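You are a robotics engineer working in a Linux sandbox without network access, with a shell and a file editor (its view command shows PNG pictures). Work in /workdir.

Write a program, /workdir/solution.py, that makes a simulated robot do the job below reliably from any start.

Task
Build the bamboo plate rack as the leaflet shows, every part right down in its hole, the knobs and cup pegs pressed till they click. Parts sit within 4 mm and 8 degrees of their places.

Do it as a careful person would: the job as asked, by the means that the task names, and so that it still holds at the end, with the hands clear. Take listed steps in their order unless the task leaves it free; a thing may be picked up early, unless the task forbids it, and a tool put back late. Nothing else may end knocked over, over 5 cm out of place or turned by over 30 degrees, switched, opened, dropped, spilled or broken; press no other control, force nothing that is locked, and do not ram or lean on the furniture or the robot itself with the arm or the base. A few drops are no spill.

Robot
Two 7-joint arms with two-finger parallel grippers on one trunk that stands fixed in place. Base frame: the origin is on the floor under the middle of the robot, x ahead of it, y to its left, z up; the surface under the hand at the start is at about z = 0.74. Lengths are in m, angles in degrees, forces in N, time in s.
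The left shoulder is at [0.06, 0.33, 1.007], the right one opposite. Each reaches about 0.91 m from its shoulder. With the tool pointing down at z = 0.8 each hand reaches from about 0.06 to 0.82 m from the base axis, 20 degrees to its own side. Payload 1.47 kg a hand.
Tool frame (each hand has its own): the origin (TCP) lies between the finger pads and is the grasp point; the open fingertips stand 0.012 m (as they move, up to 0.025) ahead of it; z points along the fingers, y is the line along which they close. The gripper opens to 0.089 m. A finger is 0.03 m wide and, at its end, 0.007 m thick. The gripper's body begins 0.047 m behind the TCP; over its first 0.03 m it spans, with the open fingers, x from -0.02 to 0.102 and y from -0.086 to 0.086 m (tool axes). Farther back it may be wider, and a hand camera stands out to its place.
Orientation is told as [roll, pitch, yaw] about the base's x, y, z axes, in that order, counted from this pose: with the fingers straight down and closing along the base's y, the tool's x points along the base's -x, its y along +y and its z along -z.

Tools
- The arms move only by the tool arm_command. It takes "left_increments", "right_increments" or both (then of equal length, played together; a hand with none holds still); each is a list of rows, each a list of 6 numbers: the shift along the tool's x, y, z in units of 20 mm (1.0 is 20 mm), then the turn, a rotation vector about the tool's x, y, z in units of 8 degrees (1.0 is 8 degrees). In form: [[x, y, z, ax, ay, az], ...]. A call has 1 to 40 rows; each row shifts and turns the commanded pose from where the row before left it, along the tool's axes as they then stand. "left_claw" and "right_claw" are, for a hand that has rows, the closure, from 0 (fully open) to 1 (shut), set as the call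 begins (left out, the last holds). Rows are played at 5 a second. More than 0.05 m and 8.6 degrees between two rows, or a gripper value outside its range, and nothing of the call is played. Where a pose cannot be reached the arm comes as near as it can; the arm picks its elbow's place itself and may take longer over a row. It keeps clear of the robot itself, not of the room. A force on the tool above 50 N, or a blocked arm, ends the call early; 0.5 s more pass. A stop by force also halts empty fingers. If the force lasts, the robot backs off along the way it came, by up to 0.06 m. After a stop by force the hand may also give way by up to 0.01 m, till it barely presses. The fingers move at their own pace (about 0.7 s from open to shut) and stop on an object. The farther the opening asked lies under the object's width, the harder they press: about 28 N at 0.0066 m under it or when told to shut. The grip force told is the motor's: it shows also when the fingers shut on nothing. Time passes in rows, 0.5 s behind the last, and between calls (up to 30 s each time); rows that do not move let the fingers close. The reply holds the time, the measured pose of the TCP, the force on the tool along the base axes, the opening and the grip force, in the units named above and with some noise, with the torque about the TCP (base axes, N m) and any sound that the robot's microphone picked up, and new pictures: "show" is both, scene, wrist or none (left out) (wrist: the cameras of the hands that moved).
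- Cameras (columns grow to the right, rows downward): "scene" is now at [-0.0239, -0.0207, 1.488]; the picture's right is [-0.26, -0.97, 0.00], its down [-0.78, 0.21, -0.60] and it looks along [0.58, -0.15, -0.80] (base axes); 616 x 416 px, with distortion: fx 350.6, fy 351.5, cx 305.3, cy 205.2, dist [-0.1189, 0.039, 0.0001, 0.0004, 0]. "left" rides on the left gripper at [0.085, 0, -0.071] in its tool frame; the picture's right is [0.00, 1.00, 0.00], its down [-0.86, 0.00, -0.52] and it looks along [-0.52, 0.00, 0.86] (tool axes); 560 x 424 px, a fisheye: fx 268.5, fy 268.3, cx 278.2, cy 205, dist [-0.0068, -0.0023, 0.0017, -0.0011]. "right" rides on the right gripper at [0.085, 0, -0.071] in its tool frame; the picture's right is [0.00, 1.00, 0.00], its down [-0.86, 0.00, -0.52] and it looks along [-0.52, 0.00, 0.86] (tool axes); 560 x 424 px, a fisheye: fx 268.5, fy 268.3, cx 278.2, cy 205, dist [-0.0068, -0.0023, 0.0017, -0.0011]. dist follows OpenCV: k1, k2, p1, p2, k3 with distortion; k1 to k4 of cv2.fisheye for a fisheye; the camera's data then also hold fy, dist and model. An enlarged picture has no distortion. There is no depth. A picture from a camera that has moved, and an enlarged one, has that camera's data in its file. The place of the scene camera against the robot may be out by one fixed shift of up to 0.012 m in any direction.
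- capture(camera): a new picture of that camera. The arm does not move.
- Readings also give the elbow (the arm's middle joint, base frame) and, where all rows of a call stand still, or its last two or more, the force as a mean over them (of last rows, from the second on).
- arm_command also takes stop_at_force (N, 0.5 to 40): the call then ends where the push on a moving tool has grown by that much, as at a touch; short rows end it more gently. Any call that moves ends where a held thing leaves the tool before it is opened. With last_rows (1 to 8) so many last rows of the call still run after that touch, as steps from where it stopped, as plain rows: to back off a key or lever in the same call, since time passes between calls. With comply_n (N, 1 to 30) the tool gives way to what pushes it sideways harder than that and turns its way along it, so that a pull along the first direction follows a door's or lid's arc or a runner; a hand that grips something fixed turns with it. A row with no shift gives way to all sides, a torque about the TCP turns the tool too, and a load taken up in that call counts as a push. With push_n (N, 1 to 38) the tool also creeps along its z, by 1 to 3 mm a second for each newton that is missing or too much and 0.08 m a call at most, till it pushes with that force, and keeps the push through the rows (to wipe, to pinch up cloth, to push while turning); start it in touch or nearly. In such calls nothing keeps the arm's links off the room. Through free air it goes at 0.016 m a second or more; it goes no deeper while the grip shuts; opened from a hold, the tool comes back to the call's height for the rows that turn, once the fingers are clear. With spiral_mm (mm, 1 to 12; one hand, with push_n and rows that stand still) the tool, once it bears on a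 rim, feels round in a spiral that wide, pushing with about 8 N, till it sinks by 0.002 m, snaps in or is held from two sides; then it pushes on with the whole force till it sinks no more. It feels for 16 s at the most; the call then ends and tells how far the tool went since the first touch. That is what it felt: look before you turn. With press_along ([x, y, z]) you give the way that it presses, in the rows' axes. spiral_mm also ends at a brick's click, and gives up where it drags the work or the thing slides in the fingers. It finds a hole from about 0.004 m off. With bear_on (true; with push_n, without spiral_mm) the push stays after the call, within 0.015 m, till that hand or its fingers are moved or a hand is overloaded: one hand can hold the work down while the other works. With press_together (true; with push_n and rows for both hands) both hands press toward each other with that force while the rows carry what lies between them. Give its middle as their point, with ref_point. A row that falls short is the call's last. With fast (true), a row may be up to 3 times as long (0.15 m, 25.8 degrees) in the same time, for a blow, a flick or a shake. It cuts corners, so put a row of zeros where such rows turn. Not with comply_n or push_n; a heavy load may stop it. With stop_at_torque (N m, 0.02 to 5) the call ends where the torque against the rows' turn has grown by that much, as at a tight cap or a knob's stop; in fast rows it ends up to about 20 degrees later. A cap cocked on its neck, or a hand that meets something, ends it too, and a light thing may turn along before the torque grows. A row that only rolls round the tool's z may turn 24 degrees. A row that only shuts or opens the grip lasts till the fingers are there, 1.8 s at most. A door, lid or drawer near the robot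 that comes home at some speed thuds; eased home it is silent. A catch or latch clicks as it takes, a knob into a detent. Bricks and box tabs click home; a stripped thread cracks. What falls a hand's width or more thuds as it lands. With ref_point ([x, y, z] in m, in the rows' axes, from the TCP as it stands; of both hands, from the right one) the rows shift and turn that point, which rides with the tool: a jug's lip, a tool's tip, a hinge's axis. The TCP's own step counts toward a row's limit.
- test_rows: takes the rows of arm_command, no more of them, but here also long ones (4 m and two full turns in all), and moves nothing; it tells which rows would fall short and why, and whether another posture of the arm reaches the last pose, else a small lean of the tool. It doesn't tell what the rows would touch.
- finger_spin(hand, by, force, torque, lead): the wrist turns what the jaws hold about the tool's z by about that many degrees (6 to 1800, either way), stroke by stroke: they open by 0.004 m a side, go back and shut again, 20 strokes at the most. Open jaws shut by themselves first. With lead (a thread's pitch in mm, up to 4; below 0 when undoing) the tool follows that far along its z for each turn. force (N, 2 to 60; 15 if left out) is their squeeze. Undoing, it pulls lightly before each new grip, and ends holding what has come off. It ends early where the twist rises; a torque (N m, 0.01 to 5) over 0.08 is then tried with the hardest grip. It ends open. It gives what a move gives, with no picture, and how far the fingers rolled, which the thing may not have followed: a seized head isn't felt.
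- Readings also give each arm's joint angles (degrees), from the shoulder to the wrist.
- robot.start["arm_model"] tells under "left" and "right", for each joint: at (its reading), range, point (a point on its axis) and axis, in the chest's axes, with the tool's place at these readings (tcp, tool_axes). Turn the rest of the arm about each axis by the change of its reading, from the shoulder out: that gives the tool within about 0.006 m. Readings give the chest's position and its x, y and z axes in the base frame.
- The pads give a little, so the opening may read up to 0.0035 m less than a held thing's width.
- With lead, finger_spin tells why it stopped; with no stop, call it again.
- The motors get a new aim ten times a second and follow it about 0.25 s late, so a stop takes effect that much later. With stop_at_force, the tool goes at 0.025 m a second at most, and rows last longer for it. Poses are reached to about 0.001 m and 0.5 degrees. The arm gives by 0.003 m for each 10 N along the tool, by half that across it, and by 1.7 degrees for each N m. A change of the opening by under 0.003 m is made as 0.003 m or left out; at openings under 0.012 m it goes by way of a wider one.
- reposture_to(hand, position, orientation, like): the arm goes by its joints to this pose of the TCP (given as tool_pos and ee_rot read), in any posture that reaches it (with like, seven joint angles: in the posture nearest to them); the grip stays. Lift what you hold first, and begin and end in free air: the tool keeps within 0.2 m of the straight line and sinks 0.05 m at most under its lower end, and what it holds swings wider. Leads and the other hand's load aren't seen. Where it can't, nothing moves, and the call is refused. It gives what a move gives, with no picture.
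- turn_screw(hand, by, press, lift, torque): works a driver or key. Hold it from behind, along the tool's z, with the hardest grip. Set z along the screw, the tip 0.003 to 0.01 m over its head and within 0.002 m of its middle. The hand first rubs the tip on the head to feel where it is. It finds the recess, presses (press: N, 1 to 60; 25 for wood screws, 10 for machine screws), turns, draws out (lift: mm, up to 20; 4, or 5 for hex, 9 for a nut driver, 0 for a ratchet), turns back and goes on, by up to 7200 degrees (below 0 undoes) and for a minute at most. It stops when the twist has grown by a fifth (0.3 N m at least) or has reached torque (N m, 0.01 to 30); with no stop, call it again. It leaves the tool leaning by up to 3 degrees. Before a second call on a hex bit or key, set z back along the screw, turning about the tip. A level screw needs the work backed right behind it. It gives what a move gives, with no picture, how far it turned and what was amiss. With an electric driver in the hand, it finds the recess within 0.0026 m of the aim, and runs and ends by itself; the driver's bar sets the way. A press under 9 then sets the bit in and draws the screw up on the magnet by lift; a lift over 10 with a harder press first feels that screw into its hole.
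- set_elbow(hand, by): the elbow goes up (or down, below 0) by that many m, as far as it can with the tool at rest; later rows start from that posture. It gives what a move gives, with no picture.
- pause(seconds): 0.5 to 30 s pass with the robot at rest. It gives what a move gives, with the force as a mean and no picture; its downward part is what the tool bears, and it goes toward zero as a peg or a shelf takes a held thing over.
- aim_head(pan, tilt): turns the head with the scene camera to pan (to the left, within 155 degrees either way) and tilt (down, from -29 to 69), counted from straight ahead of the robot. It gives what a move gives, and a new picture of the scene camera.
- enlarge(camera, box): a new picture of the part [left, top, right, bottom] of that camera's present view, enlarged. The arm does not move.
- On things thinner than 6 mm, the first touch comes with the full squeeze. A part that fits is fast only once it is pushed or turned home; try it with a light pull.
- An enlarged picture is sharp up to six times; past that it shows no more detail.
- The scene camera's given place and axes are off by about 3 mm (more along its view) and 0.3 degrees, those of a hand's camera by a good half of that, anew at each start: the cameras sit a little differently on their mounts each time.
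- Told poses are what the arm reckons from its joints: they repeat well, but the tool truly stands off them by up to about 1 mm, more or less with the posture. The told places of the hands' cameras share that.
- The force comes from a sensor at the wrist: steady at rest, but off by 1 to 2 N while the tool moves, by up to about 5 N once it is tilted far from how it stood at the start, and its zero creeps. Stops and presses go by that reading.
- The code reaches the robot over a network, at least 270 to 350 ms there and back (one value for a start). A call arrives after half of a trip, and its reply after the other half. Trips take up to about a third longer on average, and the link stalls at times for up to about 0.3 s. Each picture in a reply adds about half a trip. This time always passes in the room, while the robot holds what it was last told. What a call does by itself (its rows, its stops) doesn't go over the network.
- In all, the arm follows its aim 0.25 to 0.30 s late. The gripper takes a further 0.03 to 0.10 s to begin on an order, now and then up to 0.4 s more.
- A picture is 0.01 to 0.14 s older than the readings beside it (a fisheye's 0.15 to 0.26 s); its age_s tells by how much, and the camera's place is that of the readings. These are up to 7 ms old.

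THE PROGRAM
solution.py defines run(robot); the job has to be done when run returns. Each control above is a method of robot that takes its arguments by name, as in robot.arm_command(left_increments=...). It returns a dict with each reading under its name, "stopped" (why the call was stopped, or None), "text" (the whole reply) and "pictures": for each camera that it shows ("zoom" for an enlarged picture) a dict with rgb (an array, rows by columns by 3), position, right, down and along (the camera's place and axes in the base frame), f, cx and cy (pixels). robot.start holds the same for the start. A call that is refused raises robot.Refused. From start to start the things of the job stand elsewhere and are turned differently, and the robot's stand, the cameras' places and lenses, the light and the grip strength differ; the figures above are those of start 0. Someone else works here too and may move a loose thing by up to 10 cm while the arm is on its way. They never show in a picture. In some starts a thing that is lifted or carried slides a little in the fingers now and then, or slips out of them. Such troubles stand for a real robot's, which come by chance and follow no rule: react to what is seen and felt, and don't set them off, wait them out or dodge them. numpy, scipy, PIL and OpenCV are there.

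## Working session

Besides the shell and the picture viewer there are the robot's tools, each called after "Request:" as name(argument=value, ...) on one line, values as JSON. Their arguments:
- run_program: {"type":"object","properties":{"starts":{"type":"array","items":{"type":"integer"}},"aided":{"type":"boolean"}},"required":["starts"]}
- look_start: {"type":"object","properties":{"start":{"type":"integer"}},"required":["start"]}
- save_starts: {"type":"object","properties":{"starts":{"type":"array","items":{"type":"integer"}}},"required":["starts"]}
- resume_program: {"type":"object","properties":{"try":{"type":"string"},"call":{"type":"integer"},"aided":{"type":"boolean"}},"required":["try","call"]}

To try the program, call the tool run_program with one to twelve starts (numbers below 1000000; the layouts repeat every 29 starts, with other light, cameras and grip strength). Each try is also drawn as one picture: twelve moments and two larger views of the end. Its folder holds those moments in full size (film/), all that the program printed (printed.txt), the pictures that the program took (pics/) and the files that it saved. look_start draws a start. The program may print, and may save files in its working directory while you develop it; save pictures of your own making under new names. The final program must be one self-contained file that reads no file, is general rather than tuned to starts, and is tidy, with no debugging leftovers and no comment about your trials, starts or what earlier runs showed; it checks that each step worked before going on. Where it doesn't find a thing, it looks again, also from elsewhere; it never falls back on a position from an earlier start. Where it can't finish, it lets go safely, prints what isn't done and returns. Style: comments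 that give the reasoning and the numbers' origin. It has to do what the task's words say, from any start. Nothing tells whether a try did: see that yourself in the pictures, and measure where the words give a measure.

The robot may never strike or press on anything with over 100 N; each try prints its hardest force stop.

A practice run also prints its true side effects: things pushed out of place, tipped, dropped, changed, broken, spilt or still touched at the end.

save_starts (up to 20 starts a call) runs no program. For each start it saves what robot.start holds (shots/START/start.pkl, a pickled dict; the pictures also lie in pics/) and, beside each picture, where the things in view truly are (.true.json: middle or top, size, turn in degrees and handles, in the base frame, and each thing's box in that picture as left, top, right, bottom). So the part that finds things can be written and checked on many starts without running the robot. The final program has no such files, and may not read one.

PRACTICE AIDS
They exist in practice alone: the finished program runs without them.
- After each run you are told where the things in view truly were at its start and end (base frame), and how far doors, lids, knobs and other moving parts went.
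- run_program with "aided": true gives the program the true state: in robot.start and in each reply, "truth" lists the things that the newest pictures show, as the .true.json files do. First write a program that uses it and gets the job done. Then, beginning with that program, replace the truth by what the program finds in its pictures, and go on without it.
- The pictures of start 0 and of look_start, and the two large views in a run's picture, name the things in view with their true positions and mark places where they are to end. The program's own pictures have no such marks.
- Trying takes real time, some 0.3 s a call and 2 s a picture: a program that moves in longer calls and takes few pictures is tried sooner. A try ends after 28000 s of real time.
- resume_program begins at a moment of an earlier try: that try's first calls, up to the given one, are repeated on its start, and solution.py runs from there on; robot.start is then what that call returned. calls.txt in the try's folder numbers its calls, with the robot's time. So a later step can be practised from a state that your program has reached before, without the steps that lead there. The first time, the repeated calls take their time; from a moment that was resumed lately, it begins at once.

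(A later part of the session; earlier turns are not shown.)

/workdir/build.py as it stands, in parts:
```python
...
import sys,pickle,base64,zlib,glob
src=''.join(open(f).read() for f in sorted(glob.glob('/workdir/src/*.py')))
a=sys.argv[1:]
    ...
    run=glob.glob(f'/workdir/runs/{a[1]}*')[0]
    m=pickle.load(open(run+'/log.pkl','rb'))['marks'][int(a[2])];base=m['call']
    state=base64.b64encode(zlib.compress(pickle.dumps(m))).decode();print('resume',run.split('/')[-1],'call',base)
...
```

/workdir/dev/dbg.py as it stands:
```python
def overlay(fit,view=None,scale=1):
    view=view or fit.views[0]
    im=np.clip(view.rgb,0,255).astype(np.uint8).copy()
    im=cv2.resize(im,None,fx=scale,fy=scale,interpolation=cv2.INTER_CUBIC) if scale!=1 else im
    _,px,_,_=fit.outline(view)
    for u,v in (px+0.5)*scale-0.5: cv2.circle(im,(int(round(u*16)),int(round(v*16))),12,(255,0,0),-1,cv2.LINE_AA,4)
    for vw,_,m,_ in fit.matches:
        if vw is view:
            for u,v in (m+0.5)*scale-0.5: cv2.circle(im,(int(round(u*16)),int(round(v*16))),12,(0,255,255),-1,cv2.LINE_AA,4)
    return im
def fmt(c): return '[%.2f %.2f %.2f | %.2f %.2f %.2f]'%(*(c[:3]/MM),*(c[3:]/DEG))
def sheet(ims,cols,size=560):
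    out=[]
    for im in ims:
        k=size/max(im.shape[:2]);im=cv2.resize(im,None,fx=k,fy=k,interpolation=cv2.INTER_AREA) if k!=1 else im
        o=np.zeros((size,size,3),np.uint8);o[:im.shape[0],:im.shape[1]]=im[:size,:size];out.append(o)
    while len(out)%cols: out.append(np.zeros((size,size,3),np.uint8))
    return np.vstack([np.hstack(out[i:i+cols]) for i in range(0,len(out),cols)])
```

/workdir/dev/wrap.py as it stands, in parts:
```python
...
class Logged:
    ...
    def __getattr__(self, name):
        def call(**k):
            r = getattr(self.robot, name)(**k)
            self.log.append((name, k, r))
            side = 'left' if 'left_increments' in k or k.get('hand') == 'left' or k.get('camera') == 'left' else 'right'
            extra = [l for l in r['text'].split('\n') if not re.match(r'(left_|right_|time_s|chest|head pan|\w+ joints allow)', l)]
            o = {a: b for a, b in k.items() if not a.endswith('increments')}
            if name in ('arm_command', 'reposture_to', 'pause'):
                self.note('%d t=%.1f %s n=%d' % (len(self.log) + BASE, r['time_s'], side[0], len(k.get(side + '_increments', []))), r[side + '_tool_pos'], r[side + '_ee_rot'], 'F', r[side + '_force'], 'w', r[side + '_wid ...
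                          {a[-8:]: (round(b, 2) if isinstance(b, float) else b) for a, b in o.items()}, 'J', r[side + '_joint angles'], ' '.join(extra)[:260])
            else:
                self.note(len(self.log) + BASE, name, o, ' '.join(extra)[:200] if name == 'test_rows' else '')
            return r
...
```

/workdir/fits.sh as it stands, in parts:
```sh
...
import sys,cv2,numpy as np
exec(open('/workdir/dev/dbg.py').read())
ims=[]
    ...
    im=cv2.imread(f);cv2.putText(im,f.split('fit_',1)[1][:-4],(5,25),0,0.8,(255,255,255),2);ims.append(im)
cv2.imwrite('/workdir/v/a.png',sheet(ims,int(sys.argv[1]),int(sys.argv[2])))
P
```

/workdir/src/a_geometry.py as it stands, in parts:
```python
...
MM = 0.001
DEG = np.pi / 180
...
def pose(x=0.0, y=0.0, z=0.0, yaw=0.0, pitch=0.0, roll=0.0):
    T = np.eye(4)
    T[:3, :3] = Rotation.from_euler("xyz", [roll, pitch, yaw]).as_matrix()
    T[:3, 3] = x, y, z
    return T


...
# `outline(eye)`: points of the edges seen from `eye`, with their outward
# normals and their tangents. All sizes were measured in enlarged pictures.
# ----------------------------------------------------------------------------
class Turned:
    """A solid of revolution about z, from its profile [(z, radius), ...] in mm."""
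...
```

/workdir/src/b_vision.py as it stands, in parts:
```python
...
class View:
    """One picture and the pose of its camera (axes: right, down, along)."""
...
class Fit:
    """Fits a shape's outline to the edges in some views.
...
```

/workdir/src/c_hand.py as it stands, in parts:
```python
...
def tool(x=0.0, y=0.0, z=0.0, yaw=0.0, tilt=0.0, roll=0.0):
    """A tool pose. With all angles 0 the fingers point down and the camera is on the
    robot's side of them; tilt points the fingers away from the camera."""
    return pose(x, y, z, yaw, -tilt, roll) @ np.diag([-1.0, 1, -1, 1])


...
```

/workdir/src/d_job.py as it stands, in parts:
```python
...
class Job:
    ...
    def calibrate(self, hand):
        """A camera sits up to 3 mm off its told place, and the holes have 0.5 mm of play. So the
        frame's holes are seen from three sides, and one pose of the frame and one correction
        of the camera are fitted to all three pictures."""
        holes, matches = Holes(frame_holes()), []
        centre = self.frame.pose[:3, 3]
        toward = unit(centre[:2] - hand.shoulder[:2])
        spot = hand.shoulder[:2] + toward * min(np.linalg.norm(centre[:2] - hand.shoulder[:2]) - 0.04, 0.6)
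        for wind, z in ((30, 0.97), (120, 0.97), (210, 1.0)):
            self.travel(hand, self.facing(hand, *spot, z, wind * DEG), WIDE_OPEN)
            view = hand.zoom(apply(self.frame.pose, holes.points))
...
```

```bash
cd /workdir && cat > dev/L.py <<'E'
import pickle,json,time,sys,glob
exec(''.join(open(f).read() for f in sorted(glob.glob('/workdir/src/*.py')))+open('/workdir/dev/dbg.py').read())
def load(run):
    L=pickle.load(open(glob.glob(f'/workdir/runs/{run}*')[0]+'/log.pkl','rb'))
    m=L['state'] or list(L['marks'].values())[0]
    L['corr']={s:h['correction'] for s,h in zip(('left','right'),m['hands'])};return L
def rep(L,call): return L['log'][call-L['base']-1]
def view(L,call):
    n,k,r=rep(L,call);return View(list(r['pictures'].values())[0],L['corr'][k['camera']])
def now(L,call,side):
    r=rep(L,call)[2];a=np.array(r[side+'_ee_rot'])*DEG;return tool(*r[side+'_tool_pos'],a[2],-a[1],a[0])
def save(im,f='a.png'): cv2.imwrite('/workdir/v/'+f,np.ascontiguousarray(np.clip(im,0,255).astype(np.uint8)[...,::-1]))
E
cat > dev/t8.py <<'E'
exec(open('/workdir/dev/L.py').read())
L=load('009')
L3=pickle.load(open('/workdir/runs/003_start0/log.pkl','rb'))
v3=View(L3[19][3]['pictures']['zoom'],L['corr']['right'])
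V=[(view(L,73),pose(.3645,-.354,.74)),(view(L,78),pose(.3645,-.354,.755)),(v3,pose(.3645,-.354,.74))]
import itertools
res=[]
def shape(p): return Turned([(0,11.7),(0.3,12),(12,12),(12.01,11.4),(p[0],p[1]),(p[2],p[3]),(22,0.3)],'knob')
for p in itertools.product((15,16,17),(10.4,10.9,11.3),(19.5,20,20.5,21),(5.5,6.5,7.5)):
    sh=shape(p);F=[Fit([v],sh,g,(2*MM,2*MM,0.3*MM,0.1*DEG,0.1*DEG,0)) for v,g in V]
    res.append((np.mean([f.support for f in F]),p,[round(f.swell*1e3,2) for f in F]))
res.sort(reverse=True);print(*res[:6],sep='\n')
sh=shape(res[0][1]);F=[Fit([v],sh,g,(2*MM,2*MM,0.3*MM,0.1*DEG,0.1*DEG,0)) for v,g in V]
for f in F: print(fmt(f.change),f.support)
save(sheet([overlay(f)[::-1,::-1] for f in F],3))
E
python3 dev/t8.py
```

```text
(np.float64(0.9903773310023309), (17, 10.9, 20.5, 7.5), [np.float64(-0.16), np.float64(-0.08), np.float64(-0.18)])
(np.float64(0.9744775643189408), (17, 10.9, 21, 6.5), [np.float64(-0.16), np.float64(-0.03), np.float64(-0.12)])
(np.float64(0.9722588770197484), (17, 10.9, 20, 7.5), [np.float64(-0.16), np.float64(-0.02), np.float64(-0.11)])
(np.float64(0.9478440378659471), (17, 10.9, 20, 6.5), [np.float64(-0.16), np.float64(-0.03), np.float64(-0.11)])
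(np.float64(0.9464271530663879), (17, 10.9, 19.5, 5.5), [np.float64(-0.16), np.float64(-0.03), np.float64(-0.11)])
(np.float64(0.9460964001384563), (17, 10.9, 20.5, 5.5), [np.float64(-0.16), np.float64(-0.03), np.float64(-0.11)])
[-0.25 -0.42 -0.06 | 0.01 -0.00 0.00] 0.993006993006993
[0.09 0.67 -0.11 | -0.05 -0.04 -0.00] 0.978125
[-0.24 -0.65 -0.10 | 0.01 -0.01 0.00] 1.0
```

View /workdir/v/a.png

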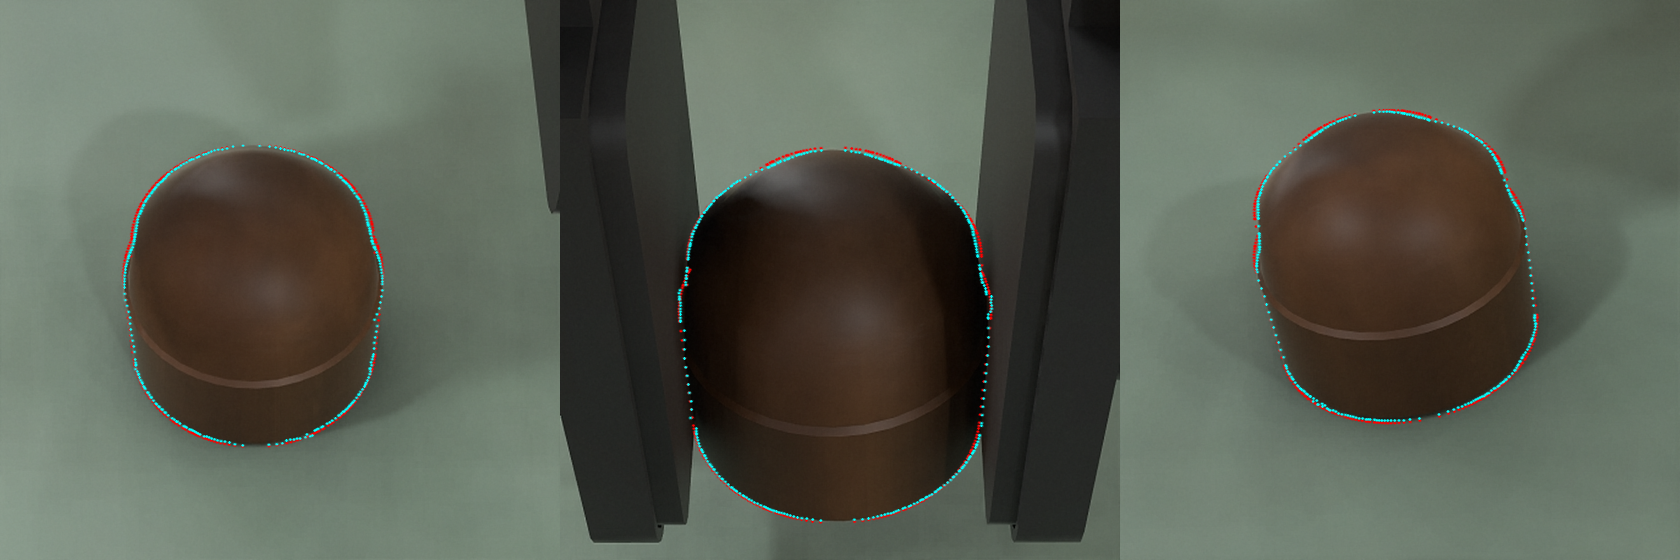

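```bash
cd /workdir && ls && wc -l src/* && cat src/a_geometry.py
```

```text
build.py
dev
fits.sh
last.sh
mont.py
pics
runs
shots
solution.py
src
start0
tr.sh
v
  207 src/a_geometry.py
  321 src/b_vision.py
  191 src/c_hand.py
  375 src/d_job.py
 1094 total
import cv2
import numpy as np
from scipy.optimize import least_squares
from scipy.spatial.transform import Rotation

MM = 0.001
DEG = np.pi / 180
TABLE = 0.74                 # height of the bench, from the task's description


# ----------------------------------------------------------------------------
# Poses are 4 x 4 matrices in the base frame.
# ----------------------------------------------------------------------------

def pose(x=0.0, y=0.0, z=0.0, yaw=0.0, pitch=0.0, roll=0.0):
    T = np.eye(4)
    T[:3, :3] = Rotation.from_euler("xyz", [roll, pitch, yaw]).as_matrix()
    T[:3, 3] = x, y, z
    return T


def twist(d):
    """The pose made of a shift d[:3] and a rotation vector d[3:]."""
    T = np.eye(4)
    T[:3, :3] = Rotation.from_rotvec(d[3:]).as_matrix()
    T[:3, 3] = d[:3]
    return T


def inv(T):
    return np.linalg.inv(T)


def apply(T, points):
    return np.asarray(points) @ T[:3, :3].T + T[:3, 3]


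def moved(T, x=0.0, y=0.0, z=0.0):
    """T shifted along the base axes."""
    return pose(x, y, z) @ T


def yaw_of(T):
    return np.arctan2(T[1, 0], T[0, 0])


def lean_of(T):
    """Angle between the pose's z axis and the vertical."""
    return np.arccos(np.clip(T[2, 2], -1, 1))


def unit(v):
    return v / np.maximum(np.linalg.norm(v, axis=-1, keepdims=True), 1e-12)


def span(a, b, step):
    """Points from a to b, both included, at most `step` apart."""
    a, b = np.asarray(a, float), np.asarray(b, float)
    return np.linspace(a, b, int(np.ceil(np.linalg.norm(b - a) / step - 1e-9)) + 1)


def ring(x, y, z, radius, count):
    a = np.arange(count) * 2 * np.pi / count
    return np.c_[x + radius * np.cos(a), y + radius * np.sin(a), np.full(count, z)]


def chain(a, b, radius):
    """Balls (x, y, z, radius) that fill a rod from a to b."""
    centres = span(a, b, max(radius, 5 * MM))
    return np.c_[centres, np.full(len(centres), radius)]


def placed_balls(T, balls):
    return np.c_[apply(T, balls[:, :3]), balls[:, 3]]


# ----------------------------------------------------------------------------
# Shapes. Each gives `balls`, which stand for it in collision checks, and
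# `outline(eye)`: points of the edges seen from `eye`, with their outward
# normals and their tangents. All sizes were measured in enlarged pictures.
# ----------------------------------------------------------------------------

class Turned:
    """A solid of revolution about z, from its profile [(z, radius), ...] in mm."""

    def __init__(self, profile, look):
        self.look = look
        self.z, self.r = np.array(profile, float).T * MM
        self.height = self.z[-1]
        corners = np.c_[np.r_[0, self.r, 0], np.r_[self.z[0], self.z, self.z[-1]]]
        steps = np.diff(corners, axis=0)
        slopes = np.arctan2(-steps[:, 0], steps[:, 1])     # elevation of each face's normal
        samples = []
        for i, slope in enumerate(slopes):
            samples += [(*p, slope) for p in span(corners[i], corners[i + 1], MM)]
            if i + 1 < len(slopes) and slopes[i + 1] > slope:   # a convex corner has a fan of normals
                samples += [(*corners[i + 1], s) for s in span(slope, slopes[i + 1], 0.25 * DEG)]
        self.samples = np.array(samples)
        z = span(self.r[1], self.height - self.r[-2], 5 * MM)
        self.balls = np.c_[0 * z, 0 * z, z, np.interp(z, self.z, self.r) + 0.5 * MM]

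    def outline(self, eye):
        # The surface is seen edge-on where its normal is square to the line of sight.
        r, z, slope = self.samples.T
        reach, bearing = np.hypot(eye[0], eye[1]) + 1e-9, np.arctan2(eye[1], eye[0])
        cosine = (r + np.tan(slope) * (z - eye[2])) / reach
        seen = np.abs(cosine) < 1
        a = bearing + np.r_[np.arccos(cosine[seen]), -np.arccos(cosine[seen])]
        r, z, slope = np.tile(self.samples[seen].T, 2)
        points = np.c_[r * np.cos(a), r * np.sin(a), z]
        normals = np.c_[np.cos(slope) * np.cos(a), np.cos(slope) * np.sin(a), np.sin(slope)]
        sight = unit(eye - points)
        probe = points[:, None] + sight[:, None] * np.linspace(-0.06, 0.06, 60)[:, None]
        solid = np.interp(probe[..., 2], self.z, self.r, left=-1, right=-1)
        free = (np.hypot(probe[..., 0], probe[..., 1]) > solid - 0.2 * MM).all(axis=1)
        return points[free], normals[free], np.cross(normals, sight)[free]


class Hoop:
    """A U of 8 mm rod in the x-z plane, feet at z = 0, legs 80 mm apart."""

    look = "wood"
    radius, half, bar, bend = 4 * MM, 40 * MM, 89 * MM, 18 * MM
    height = bar + radius

    def __init__(self):
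        a = span(0, 90 * DEG, 4 * DEG)
        side = np.vstack([
            span([self.half, 0, 5 * MM], [self.half, 0, self.bar - self.bend], MM)[:-1],
            np.c_[self.half - self.bend * (1 - np.cos(a)), 0 * a, self.bar - self.bend * (1 - np.sin(a))],
            span([self.half - self.bend, 0, self.bar], [0, 0, self.bar], MM)[1:-1]])
        self.axis = np.vstack([side, side[::-1] * [-1, 1, 1]])
        self.along = unit(np.gradient(self.axis, axis=0))
        self.balls = np.c_[self.axis[::5], np.full(len(self.axis[::5]), self.radius + 0.5 * MM)]
        self.foot = Turned([(0, 3), (1, 4), (12, 4)], "wood")

    def outline(self, eye):
        toward = eye - self.axis
        toward -= self.along * (toward * self.along).sum(axis=1, keepdims=True)
        sine = np.minimum(self.radius / np.linalg.norm(toward, axis=1, keepdims=True), 1)
        sideways = np.cross(self.along, unit(toward)) * np.sqrt(1 - sine ** 2)
        normals = [sine * unit(toward) + s * sideways for s in (1, -1)]
        points = [self.axis + self.radius * n for n in normals]
        for x in (self.half, -self.half):
            p, n, _ = self.foot.outline(eye - [x, 0, 0])
            points.append(p[p[:, 2] < 5 * MM] + [x, 0, 0])
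            normals.append(n[p[:, 2] < 5 * MM])
        points, normals = np.vstack(points), np.vstack(normals)
        sight = unit(eye - points)
        gap = np.linalg.norm(np.cross(self.axis[None, ::2] - points[:, None], sight[:, None]), axis=2)
        free = gap.min(axis=1) > self.radius - 0.3 * MM
        return points[free], normals[free], np.cross(normals, sight)[free]


class Holes:
    """The rims of round holes [(x, y, z, radius), ...] in level faces."""

    look = "hole"

    def __init__(self, holes):
        self.points = np.vstack([ring(*h, int(h[3] * 8000)) for h in holes])
        self.normals = np.vstack([ring(0, 0, 0, 1, int(h[3] * 8000)) for h in holes])

    def outline(self, eye):
        return self.points, self.normals, np.cross(self.normals, [0, 0, 1])


POST = Turned([(0, 8), (1, 9), (109.7, 9), (110, 8.7), (110.01, 5), (132.5, 5), (134, 3.7)], "wood")
PEG = Turned([(0, 4), (1, 5), (15, 5), (15.01, 7), (63, 7), (70, 8.5), (76, 7)], "wood")
KNOB = Turned([(0, 12), (12, 12), (12.01, 11.3), (18, 10), (21, 6), (22, 1)], "knob")
POT = Turned([(0, 24), (1, 25), (84, 25), (85, 24.5)], "pot")
HOOP = Hoop()

# The frame's origin is the middle of its top face; x points to its back bar, y to the left.
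FRAME_TOP = TABLE + 36 * MM
POST_SEATS = [(72 * MM, y * MM) for y in (150, -150)]
HOOP_SEATS = [(-30 * MM, (146 - 36 * k) * MM) for k in range(7)]
POT_SEAT = (-30 * MM, -128 * MM)
FRAME_BALLS = np.vstack(
    [chain([x * MM, -0.16, -14 * MM], [x * MM, 0.16, -14 * MM], 15 * MM) for x in (-72, 10, 72)]
    + [chain([-0.078, y * MM, -14 * MM], [0.078, y * MM, -14 * MM], 15 * MM) for y in (-155, -128, 155)])


class Rail:
    """The cup rail, 330 x 26 x 16 mm, along y, with its underside at z = 0."""

    height = 16 * MM
    post_holes = [(0, y * MM, 16 * MM, 5.7 * MM) for y in (150, -150)]
    peg_holes = [(0, y * MM, 16 * MM, 5.5 * MM) for y in (93, 31, -31, -93)]
    balls = np.vstack([chain([x * MM, -0.158, 8 * MM], [x * MM, 0.158, 8 * MM], 8.5 * MM) for x in (-5, 5)])


RAIL = Rail()

# The two grey stands that the parts come in; origins in the middle, on the bench.
HOOP_SPOTS = [pose(40 * MM * k, 0, 4 * MM, yaw=90 * DEG) for k in range(-3, 4)]
POST_SPOTS = [pose(60 * MM, y * MM, 6 * MM) for y in (30, -30)]
PEG_SPOTS = [pose(x * MM, y * MM, 9 * MM) for x in (-60, 0) for y in (30, -30)]
STAND_TOP = 24 * MM
PEG_STAND_BALLS = np.vstack([chain([-0.08, y, 0.012], [0.08, y, 0.012], 0.013) for y in span(-0.04, 0.04, 0.02)])
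HOOP_STAND_BALLS = np.vstack([chain([-0.13, y, 0.008], [0.13, y, 0.008], 0.013) for y in span(-0.045, 0.045, 0.02)])

# The leaflet stands on the bench, 0.41 m wide and 0.32 m high, and leans back; origin: the middle
# of its foot. Its balls begin 3 mm before it and end 15 mm beside it, as it is found less exactly.
LEAFLET_LEAN = 14 * DEG
LEAFLET_BALLS = placed_balls(pose(pitch=LEAFLET_LEAN), np.array(
    [[0.017, y, z, 0.02] for y in span(-0.2, 0.2, 0.02) for z in span(0.02, 0.31, 0.02)]))
```

```bash
cd /workdir && cat src/b_vision.py
```

```text
# ----------------------------------------------------------------------------
# Seeing
# ----------------------------------------------------------------------------

class View:
    """One picture and the pose of its camera (axes: right, down, along)."""

    def __init__(self, picture, correction=None):
        self.picture = picture
        self.told = np.eye(4)
        self.told[:3] = np.array([picture[k] for k in ("right", "down", "along", "position")]).T
        self.camera = self.told if correction is None else self.told @ correction
        self.rgb = np.asarray(picture["rgb"], np.float32)
        self.cache = {}

    def project(self, points, camera=None):
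        """Pixel (column, row) of points in the base frame."""
        return to_pixels(self.picture, apply(inv(self.camera if camera is None else camera), points))

    def inside(self, pixels, border=3):
        rows, columns = self.rgb.shape[:2]
        return ((pixels > border) & (pixels < [columns - 1 - border, rows - 1 - border])).all(axis=-1)

    def shows(self, pixels):
        """Whether the room is seen there: in a hand's camera the gripper fills the picture's
        lower part, and the corners beyond 63 degrees are black."""
        if self.picture.get("model") != "fisheye":
            return self.inside(pixels, 0)
        u, v = pixels[..., 0] - self.picture["cx"], pixels[..., 1] - self.picture["cy"]
        fingers = (v > 35) & (np.abs(u) > 85) & (np.abs(u) < 100 + v)
        return self.inside(pixels, 0) & (np.hypot(u, v) < 285) & (v < 160) & ~fingers

    def pixel_size(self, point):
        """What one pixel spans at that point, in m."""
        return abs(apply(inv(self.camera), point)[2]) / self.picture["f"]

    def smooth(self, sigma):
        sigma = round(sigma * 2) / 2
        if sigma not in self.cache:
            self.cache[sigma] = cv2.GaussianBlur(self.rgb, (0, 0), sigma)
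        return self.cache[sigma]

    def colours(self):
        """Maps from 0 to 1 of how much each pixel looks like each material.

        Light and colour cast vary, so colours are judged against the green bench.
        """
        if "colours" not in self.cache:
            red, green, blue = np.log(self.smooth(0.5) + 8).transpose(2, 0, 1)
            greenness = np.where(green > np.log(45), 2 * green - red - blue - 2 * np.abs(red - blue), -9)
            bench = greenness >= np.percentile(greenness, 92)
            warm = red - blue - np.median((red - blue)[bench])
            bright = green - np.median(green[bench])
            reddish = red - green - np.median((red - green)[bench])

            def ramp(value, low, high):
                return np.clip((value - low) / (high - low), 0, 1).astype(np.float32)

            self.cache["colours"] = {
                "wood": ramp(warm, 0.15, 0.55) * ramp(bright, -1.0, -0.6),
                "knob": ramp(reddish, 0.2, 0.45) * ramp(bright, -0.35, -0.7),
                "pot": ramp(warm, -0.15, -0.45),
                "paper": ramp(reddish, 0.08, 0.18) * ramp(warm, 0.55, 0.35) * ramp(bright, -0.6, -0.3),
                "clutter": np.maximum(ramp(reddish, 0.08, 0.2), ramp(warm, -0.15, -0.3))}
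        return self.cache["colours"]


def to_pixels(lens, p):
    """OpenCV's pinhole, radial or fisheye projection of points in the camera's axes."""
    if lens.get("model") == "fisheye":
        off = np.hypot(p[..., 0], p[..., 1])
        angle = np.arctan2(off, p[..., 2])
        bent = angle * np.polyval([*lens["dist"][::-1], 1], angle ** 2)
        flat = p[..., :2] * (bent / np.maximum(off, 1e-9))[..., None]
    else:
        flat = p[..., :2] / np.maximum(p[..., 2:], 1e-3)
        if "dist" in lens:
            r2 = np.minimum((flat ** 2).sum(axis=-1, keepdims=True), 3)
            flat = flat * (1 + lens["dist"][0] * r2 + lens["dist"][1] * r2 ** 2)
    return flat * [lens["f"], lens.get("fy", lens["f"])] + [lens["cx"], lens["cy"]]


def sample(image, pixels):
    """The image at an array of pixels of shape (rows, columns, 2); 0 outside."""
    return cv2.remap(image, pixels.astype(np.float32), None, cv2.INTER_LINEAR)


def search(views, groups, region, yaws, count=1):
    """Coarse search for a level pose at which each of the groups (colour, points, weight)
    shows its colour, or doesn't if its weight is below 0.

    The points' z is their true height. Returns up to `count` (score, pose), the best
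    first; a score of 1 is a perfect match.
    """
    cell = 2 * MM
    points = np.vstack([g for _, g, _ in groups])
    weights = np.concatenate([np.full(len(g), w / len(g), np.float32) for _, g, w in groups])
    keys = [(colour, round(z / (2 * cell)) * 2 * cell) for colour, g, _ in groups for z in g[:, 2]]
    pad = int(np.hypot(points[:, 0], points[:, 1]).max() / cell) + 2
    (x0, x1), (y0, y1) = region
    nx, ny = int((x1 - x0) / cell) + 1, int((y1 - y0) / cell) + 1
    X, Y = np.meshgrid(x0 + cell * np.arange(-pad, nx + pad), y0 + cell * np.arange(-pad, ny + pad), indexing="ij")
    layers = {}                           # the pictures laid onto each level, averaged
    for colour, z in set(keys):
        pixels = [v.project(np.stack([X, Y, np.full_like(X, z)], axis=-1)) for v in views]
        seen = [v.shows(p) for v, p in zip(views, pixels)]
        total = sum(sample(v.colours()[colour], p) * s for v, p, s in zip(views, pixels, seen))
        layers[colour, z] = (total / np.maximum(sum(seen), 1)).astype(np.float32)
    best, best_yaw = np.full((nx, ny), -9, np.float32), np.zeros((nx, ny))
    for yaw in yaws:
        cells = np.round(apply(pose(yaw=yaw), points)[:, :2] / cell).astype(int) + pad
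        score = np.zeros((nx, ny), np.float32)
        for (i, j), key, weight in zip(cells, keys, weights):
            score += weight * layers[key][i:i + nx, j:j + ny]
        best_yaw[score > best] = yaw
        best = np.maximum(best, score)
    best = cv2.GaussianBlur(best, (0, 0), 0.7)
    found = []
    for _ in range(count):
        i, j = np.unravel_index(best.argmax(), best.shape)
        found.append((float(best[i, j]), pose(x0 + i * cell, y0 + j * cell, TABLE, best_yaw[i, j])))
        best[max(i - 10, 0):i + 11, max(j - 10, 0):j + 11] = -9
    return found


def edge_strength(look, outer, inner, level):
    """How strongly the step from colour `inner` to `outer`, as a share of the colour `level`
    round there, speaks for the thing's edge."""
    step = (outer - inner) / (level + 25)
    light, cool = (step[..., 0] + step[..., 1]) / 2, step[..., 2] - step[..., 0]
    if look == "hole":                    # the face round a hole is lighter than its wall
        return np.maximum(light, 0)
    if look == "knob":                    # knobs are darker and redder than all but the fingers
        return np.maximum(step[..., 1], 0) + 0.5 * np.maximum(cool, 0)
    if look == "pot":
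        return np.maximum(-cool, 0) + 0.5 * np.abs(light)
    return np.maximum(cool, 0) + 0.5 * np.abs(light)


class Fit:
    """Fits a shape's outline to the edges in some views.

    The pose may change from `guess` along and about the axes of the pose `axes`, by about
    `sigma` (three shifts, three turns). `scan` {index: half range} names those of the six
    that are first tried out in a grid. `hidden(eye, points)` tells what can't be seen.
    Results: `pose`; `support`, the share of the outline that has an edge under it; `spread`,
    the standard deviations of the six; `matches`, the edge points for the camera calibration.
    """

    def __init__(self, views, shape, guess, sigma, scan=None, axes=None, hidden=None):
        self.views, self.shape, self.guess, self.hidden = views, shape, guess, hidden
        self.axes = pose(*guess[:3, 3]) if axes is None else axes
        self.sigma = np.maximum(np.array(sigma, float), 1e-6)
        self.change = np.zeros(6)
        self.support, self.spread, self.swell, self.matches = 0.0, self.sigma, 0.0, []
        if scan:
            self.scan(scan)
        for reach in (1.6 * MM, 1.0 * MM, 0.6 * MM, 0.6 * MM):
            self.refine(reach)
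        self.pose = self.posed(self.change)

    def posed(self, change):
        return self.axes @ twist(change) @ inv(self.axes) @ self.guess

    def outline(self, view):
        """The outline as it now lies in a view: points, pixels, normals in the picture, and
        how far the pixels move for a change of each of the six."""
        T, eye = self.posed(self.change), view.camera[:3, 3]
        points, normals, tangents = self.shape.outline(apply(inv(T), eye))
        pixels = view.project(apply(T, points))
        keep = view.inside(pixels, 6)
        if self.hidden is not None:
            keep &= ~self.hidden(eye, apply(T, points))
        _, first = np.unique(np.round(pixels[keep] / 3), axis=0, return_index=True)
        points, normals, tangents, pixels = (a[keep][first] for a in (points, normals, tangents, pixels))
        along = unit(view.project(apply(T, points + 1e-4 * tangents)) - pixels)
        across = along[:, ::-1] * [1, -1]
        outward = view.project(apply(T, points + 1e-4 * normals)) - pixels
        across *= np.sign((across * outward).sum(axis=1, keepdims=True))
        motion = np.stack([view.project(apply(self.posed(self.change + d), points)) - pixels
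                           for d in 1e-4 * np.eye(6)], axis=-1) / 1e-4
        return points, pixels, across, motion

    def scan(self, ranges):
        outlines = [(v, self.outline(v)) for v in self.views]
        outlines = [(v, o) for v, o in outlines if len(o[0])]
        if not outlines:
            return
        # Steps that move the outline by about 0.8 mm, over a picture blurred to match.
        blur = max(1.0, 0.5 * MM / outlines[0][0].pixel_size(self.guess[:3, 3]))
        motion = np.vstack([o[3] for _, o in outlines])
        pace = np.sqrt((motion ** 2).sum(axis=1).mean(axis=0)) + 1e-9
        counts = {k: min(int(np.ceil(r * pace[k] / (1.6 * blur))), 20) for k, r in ranges.items()}
        grid = np.meshgrid(*[np.linspace(-ranges[k], ranges[k], 2 * counts[k] + 1) if k in ranges else [0.0]
                             for k in range(6)])
        trials = np.stack([g.ravel() for g in grid], axis=1)
        score = np.zeros(len(trials))
        for view, (_, pixels, across, motion) in outlines:
            some = slice(None, None, max(1, len(pixels) // 150))
            image, step = view.smooth(blur), blur * across[some]
            for k in range(0, len(trials), 4000):
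                at = pixels[some] + np.einsum("pij,tj->tpi", motion[some], trials[k:k + 4000])
                outer, inner = sample(image, at + step), sample(image, at - step)
                strength = edge_strength(self.shape.look, outer, inner, (outer + inner) / 2)
                strength *= view.inside(at, 2 * blur)
                score[k:k + 4000] += (strength / (strength + 0.08)).mean(axis=1)
        self.change = trials[score.argmax()]

    def refine(self, reach):
        rows, offsets, weights, edges = [], [], [], []
        for view in self.views:
            points, pixels, across, motion = self.outline(view)
            if not len(points):
                continue
            size = view.pixel_size(apply(self.posed(self.change), points.mean(axis=0)))
            width = max(reach / size, 2.0)
            steps = np.arange(-np.ceil(width) - 1.5, np.ceil(width) + 1.6, 0.5)
            colours = sample(view.smooth(1.0), pixels[:, None] + steps[:, None] * across[:, None])
            strength = edge_strength(self.shape.look, colours[:, 4:], colours[:, :-4], colours.mean(axis=1)[:, None])
            steps = steps[2:-2]
            # Of the peaks along each normal take the best, preferring near ones.
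            peak = (strength[:, 1:-1] >= strength[:, :-2]) & (strength[:, 1:-1] > strength[:, 2:])
            merit = peak * strength[:, 1:-1] / (strength[:, 1:-1] + 0.1) * np.exp(-0.5 * (steps[1:-1] / width) ** 2)
            k, n = merit.argmax(axis=1) + 1, np.arange(len(points))
            a, b, c = strength[n, k - 1], strength[n, k], strength[n, k + 1]
            offset = steps[k] + 0.25 * (a - c) / np.minimum(a - 2 * b + c, -1e-9)
            found = (merit.max(axis=1) > 0) & (b > 0.03)
            offset *= found
            # An edge is good to about 0.1 mm (round parts have facets), or a third of a pixel.
            # A seventh unknown swells the whole outline, for blur and for errors in the sizes.
            noise = max(0.1 * MM / size, 0.3)
            rows.append(np.c_[np.einsum("pi,pij->pj", across, motion), np.full(len(points), 1 / size)] / noise)
            offsets.append(offset / noise)
            weights.append(found * b / (b + 0.1))
            edges.append((view, points, pixels + offset[:, None] * across, across))
        if not rows:
            return
        rows, offsets, weights = np.vstack(rows), np.concatenate(offsets), np.concatenate(weights)
        stiffness, step = np.r_[self.sigma, 0.2 * MM] ** -2, np.zeros(7)
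        for width in np.array([1.4, 1.0, 0.7, 0.5, 0.35]) * reach / (0.1 * MM):
            # Neighbouring points err alike, so four of them count as one.
            w = weights / 4 / (1 + ((offsets - rows @ step) / width) ** 2) ** 2
            normal = rows.T @ (rows * w[:, None]) + np.diag(stiffness)
            step = np.linalg.solve(normal, rows.T @ (w * offsets) - np.r_[self.change, 0] * stiffness)
        self.change, self.swell = self.change + step[:6], step[6]
        self.spread = np.sqrt(np.diag(np.linalg.inv(normal)))[:6]
        close = (weights > 0) & (np.abs(offsets - rows @ step) < 3)
        self.support = float(close.mean())
        parts = np.split(close, np.cumsum([len(e[1]) for e in edges])[:-1])
        self.matches = [(e[0], *(a[good] for a in e[1:])) for e, good in zip(edges, parts)]


def frame_holes(posts=(0, 1), hoops=range(7)):
    """The frame's holes for those posts and hoops."""
    holes = [(*POST_SEATS[k], 0, 9.5 * MM) for k in posts]
    return holes + [(HOOP_SEATS[k][0] + s * HOOP.half, HOOP_SEATS[k][1], 0, 4.5 * MM) for k in hoops for s in (-1, 1)]


def find_frame(views, region):
    """Its three bars are wood; the gaps between them, its holes and its surroundings are not."""
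    def line(x, y0, y1):
        return span([x * MM, y0 * MM, FRAME_TOP], [x * MM, y1 * MM, FRAME_TOP], 18 * MM)

    bars = np.vstack([line(x, -160, 164) for x in (-78, -62, 2, 18, 62, 82)])
    gaps = np.vstack([line(x, -75, 125) for x in (-48, -20, 29, 40)])
    ends = np.array([[x * MM, y * MM, FRAME_TOP] for x in (-70, 10, 72) for y in (-182, 182)])
    holes = np.array(frame_holes())[:, :3] + [0, 0, FRAME_TOP]
    groups = [("wood", bars, 1)] + [("wood", g, -1 / 3) for g in (gaps, ends, holes)]
    score, T = search(views, groups, region, span(-45 * DEG, 45 * DEG, 1.5 * DEG))[0]
    return score, moved(T, z=FRAME_TOP - TABLE)


def find_rail(views, region):
    top = TABLE + RAIL.height
    face = np.vstack([span([x * MM, -0.16, top], [x * MM, 0.16, top], 20 * MM) for x in (-9, 9)])
    flanks = np.vstack([span([x * MM, -0.16, top], [x * MM, 0.16, top], 20 * MM) for x in (-24, 24)])
    ends = np.array([[0, y, top] for y in (-0.177, 0.177)])
    holes = np.array(RAIL.post_holes + RAIL.peg_holes)[:, :3] + [0, 0, TABLE]
    groups = [("wood", face, 1)] + [("wood", g, -1 / 3) for g in (flanks, ends, holes)]
    return search(views, groups, region, span(-90 * DEG, 90 * DEG, 1.5 * DEG))[0]


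def find_stand(views, items, region):
    """Finds a stand by the parts [(shape, spot), ...] that are in it."""
    inside, outside = [], []
    for shape, spot in items:
        axis = apply(moved(spot, z=TABLE), shape.balls[::3, :3])
        axis = axis[axis[:, 2] > TABLE + STAND_TOP + 5 * MM]
        inside.append(axis)
        gap = shape.balls[:, 3].max() + 7 * MM
        outside += [axis[::2] + d for d in ([gap, 0, 0], [-gap, 0, 0], [0, gap, 0], [0, -gap, 0])]
    groups = [("wood", np.vstack(inside), 1), ("wood", np.vstack(outside), -1)]
    return search(views, groups, region, span(-40 * DEG, 40 * DEG, 2 * DEG))[0]


def find_knobs(views, region, count):
    """Dark red spots of a knob's size with bare bench round them."""
    z = TABLE + KNOB.height / 2
    inside = np.vstack([ring(0, 0, z, r * MM, n) for r, n in ((3, 4), (8, 10))])
    outside = ring(0, 0, z, 20 * MM, 16)
    return search(views, [("knob", inside, 1), ("knob", outside, -0.5), ("clutter", outside, -0.5)], region, [0], count)


def find_pot(views, region):
    """Goes by the upper half: the glossy lower half mirrors the bench."""
    top = TABLE + POT.height
    inside = np.vstack([ring(0, 0, z, 21 * MM, 12) for z in (top, top - 25 * MM)])
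    return search(views, [("pot", inside, 1), ("pot", ring(0, 0, top, 31 * MM, 24), -1)], region, [0])[0]


def find_leaflet(views, region):
    """The sheet's lowest strip is white, with green bench before it and beside it."""
    def line(x, z, y0, y1):
        return span([x + z * np.tan(LEAFLET_LEAN), y0, TABLE + z], [x + z * np.tan(LEAFLET_LEAN), y1, TABLE + z], 0.02)

    sheet = np.vstack([line(0, z, -0.2, 0.2) for z in (5 * MM, 12 * MM)])
    ends = np.vstack([line(0, z, y, y + 0.015) for z in (10 * MM, 25 * MM) for y in (-0.23, 0.215)])
    groups = [("paper", sheet, 1), ("paper", line(-6 * MM, 0, -0.2, 0.2), -1), ("paper", ends, -0.5)]
    return search(views, groups, region, span(-6 * DEG, 6 * DEG, 1.5 * DEG))[0]
```

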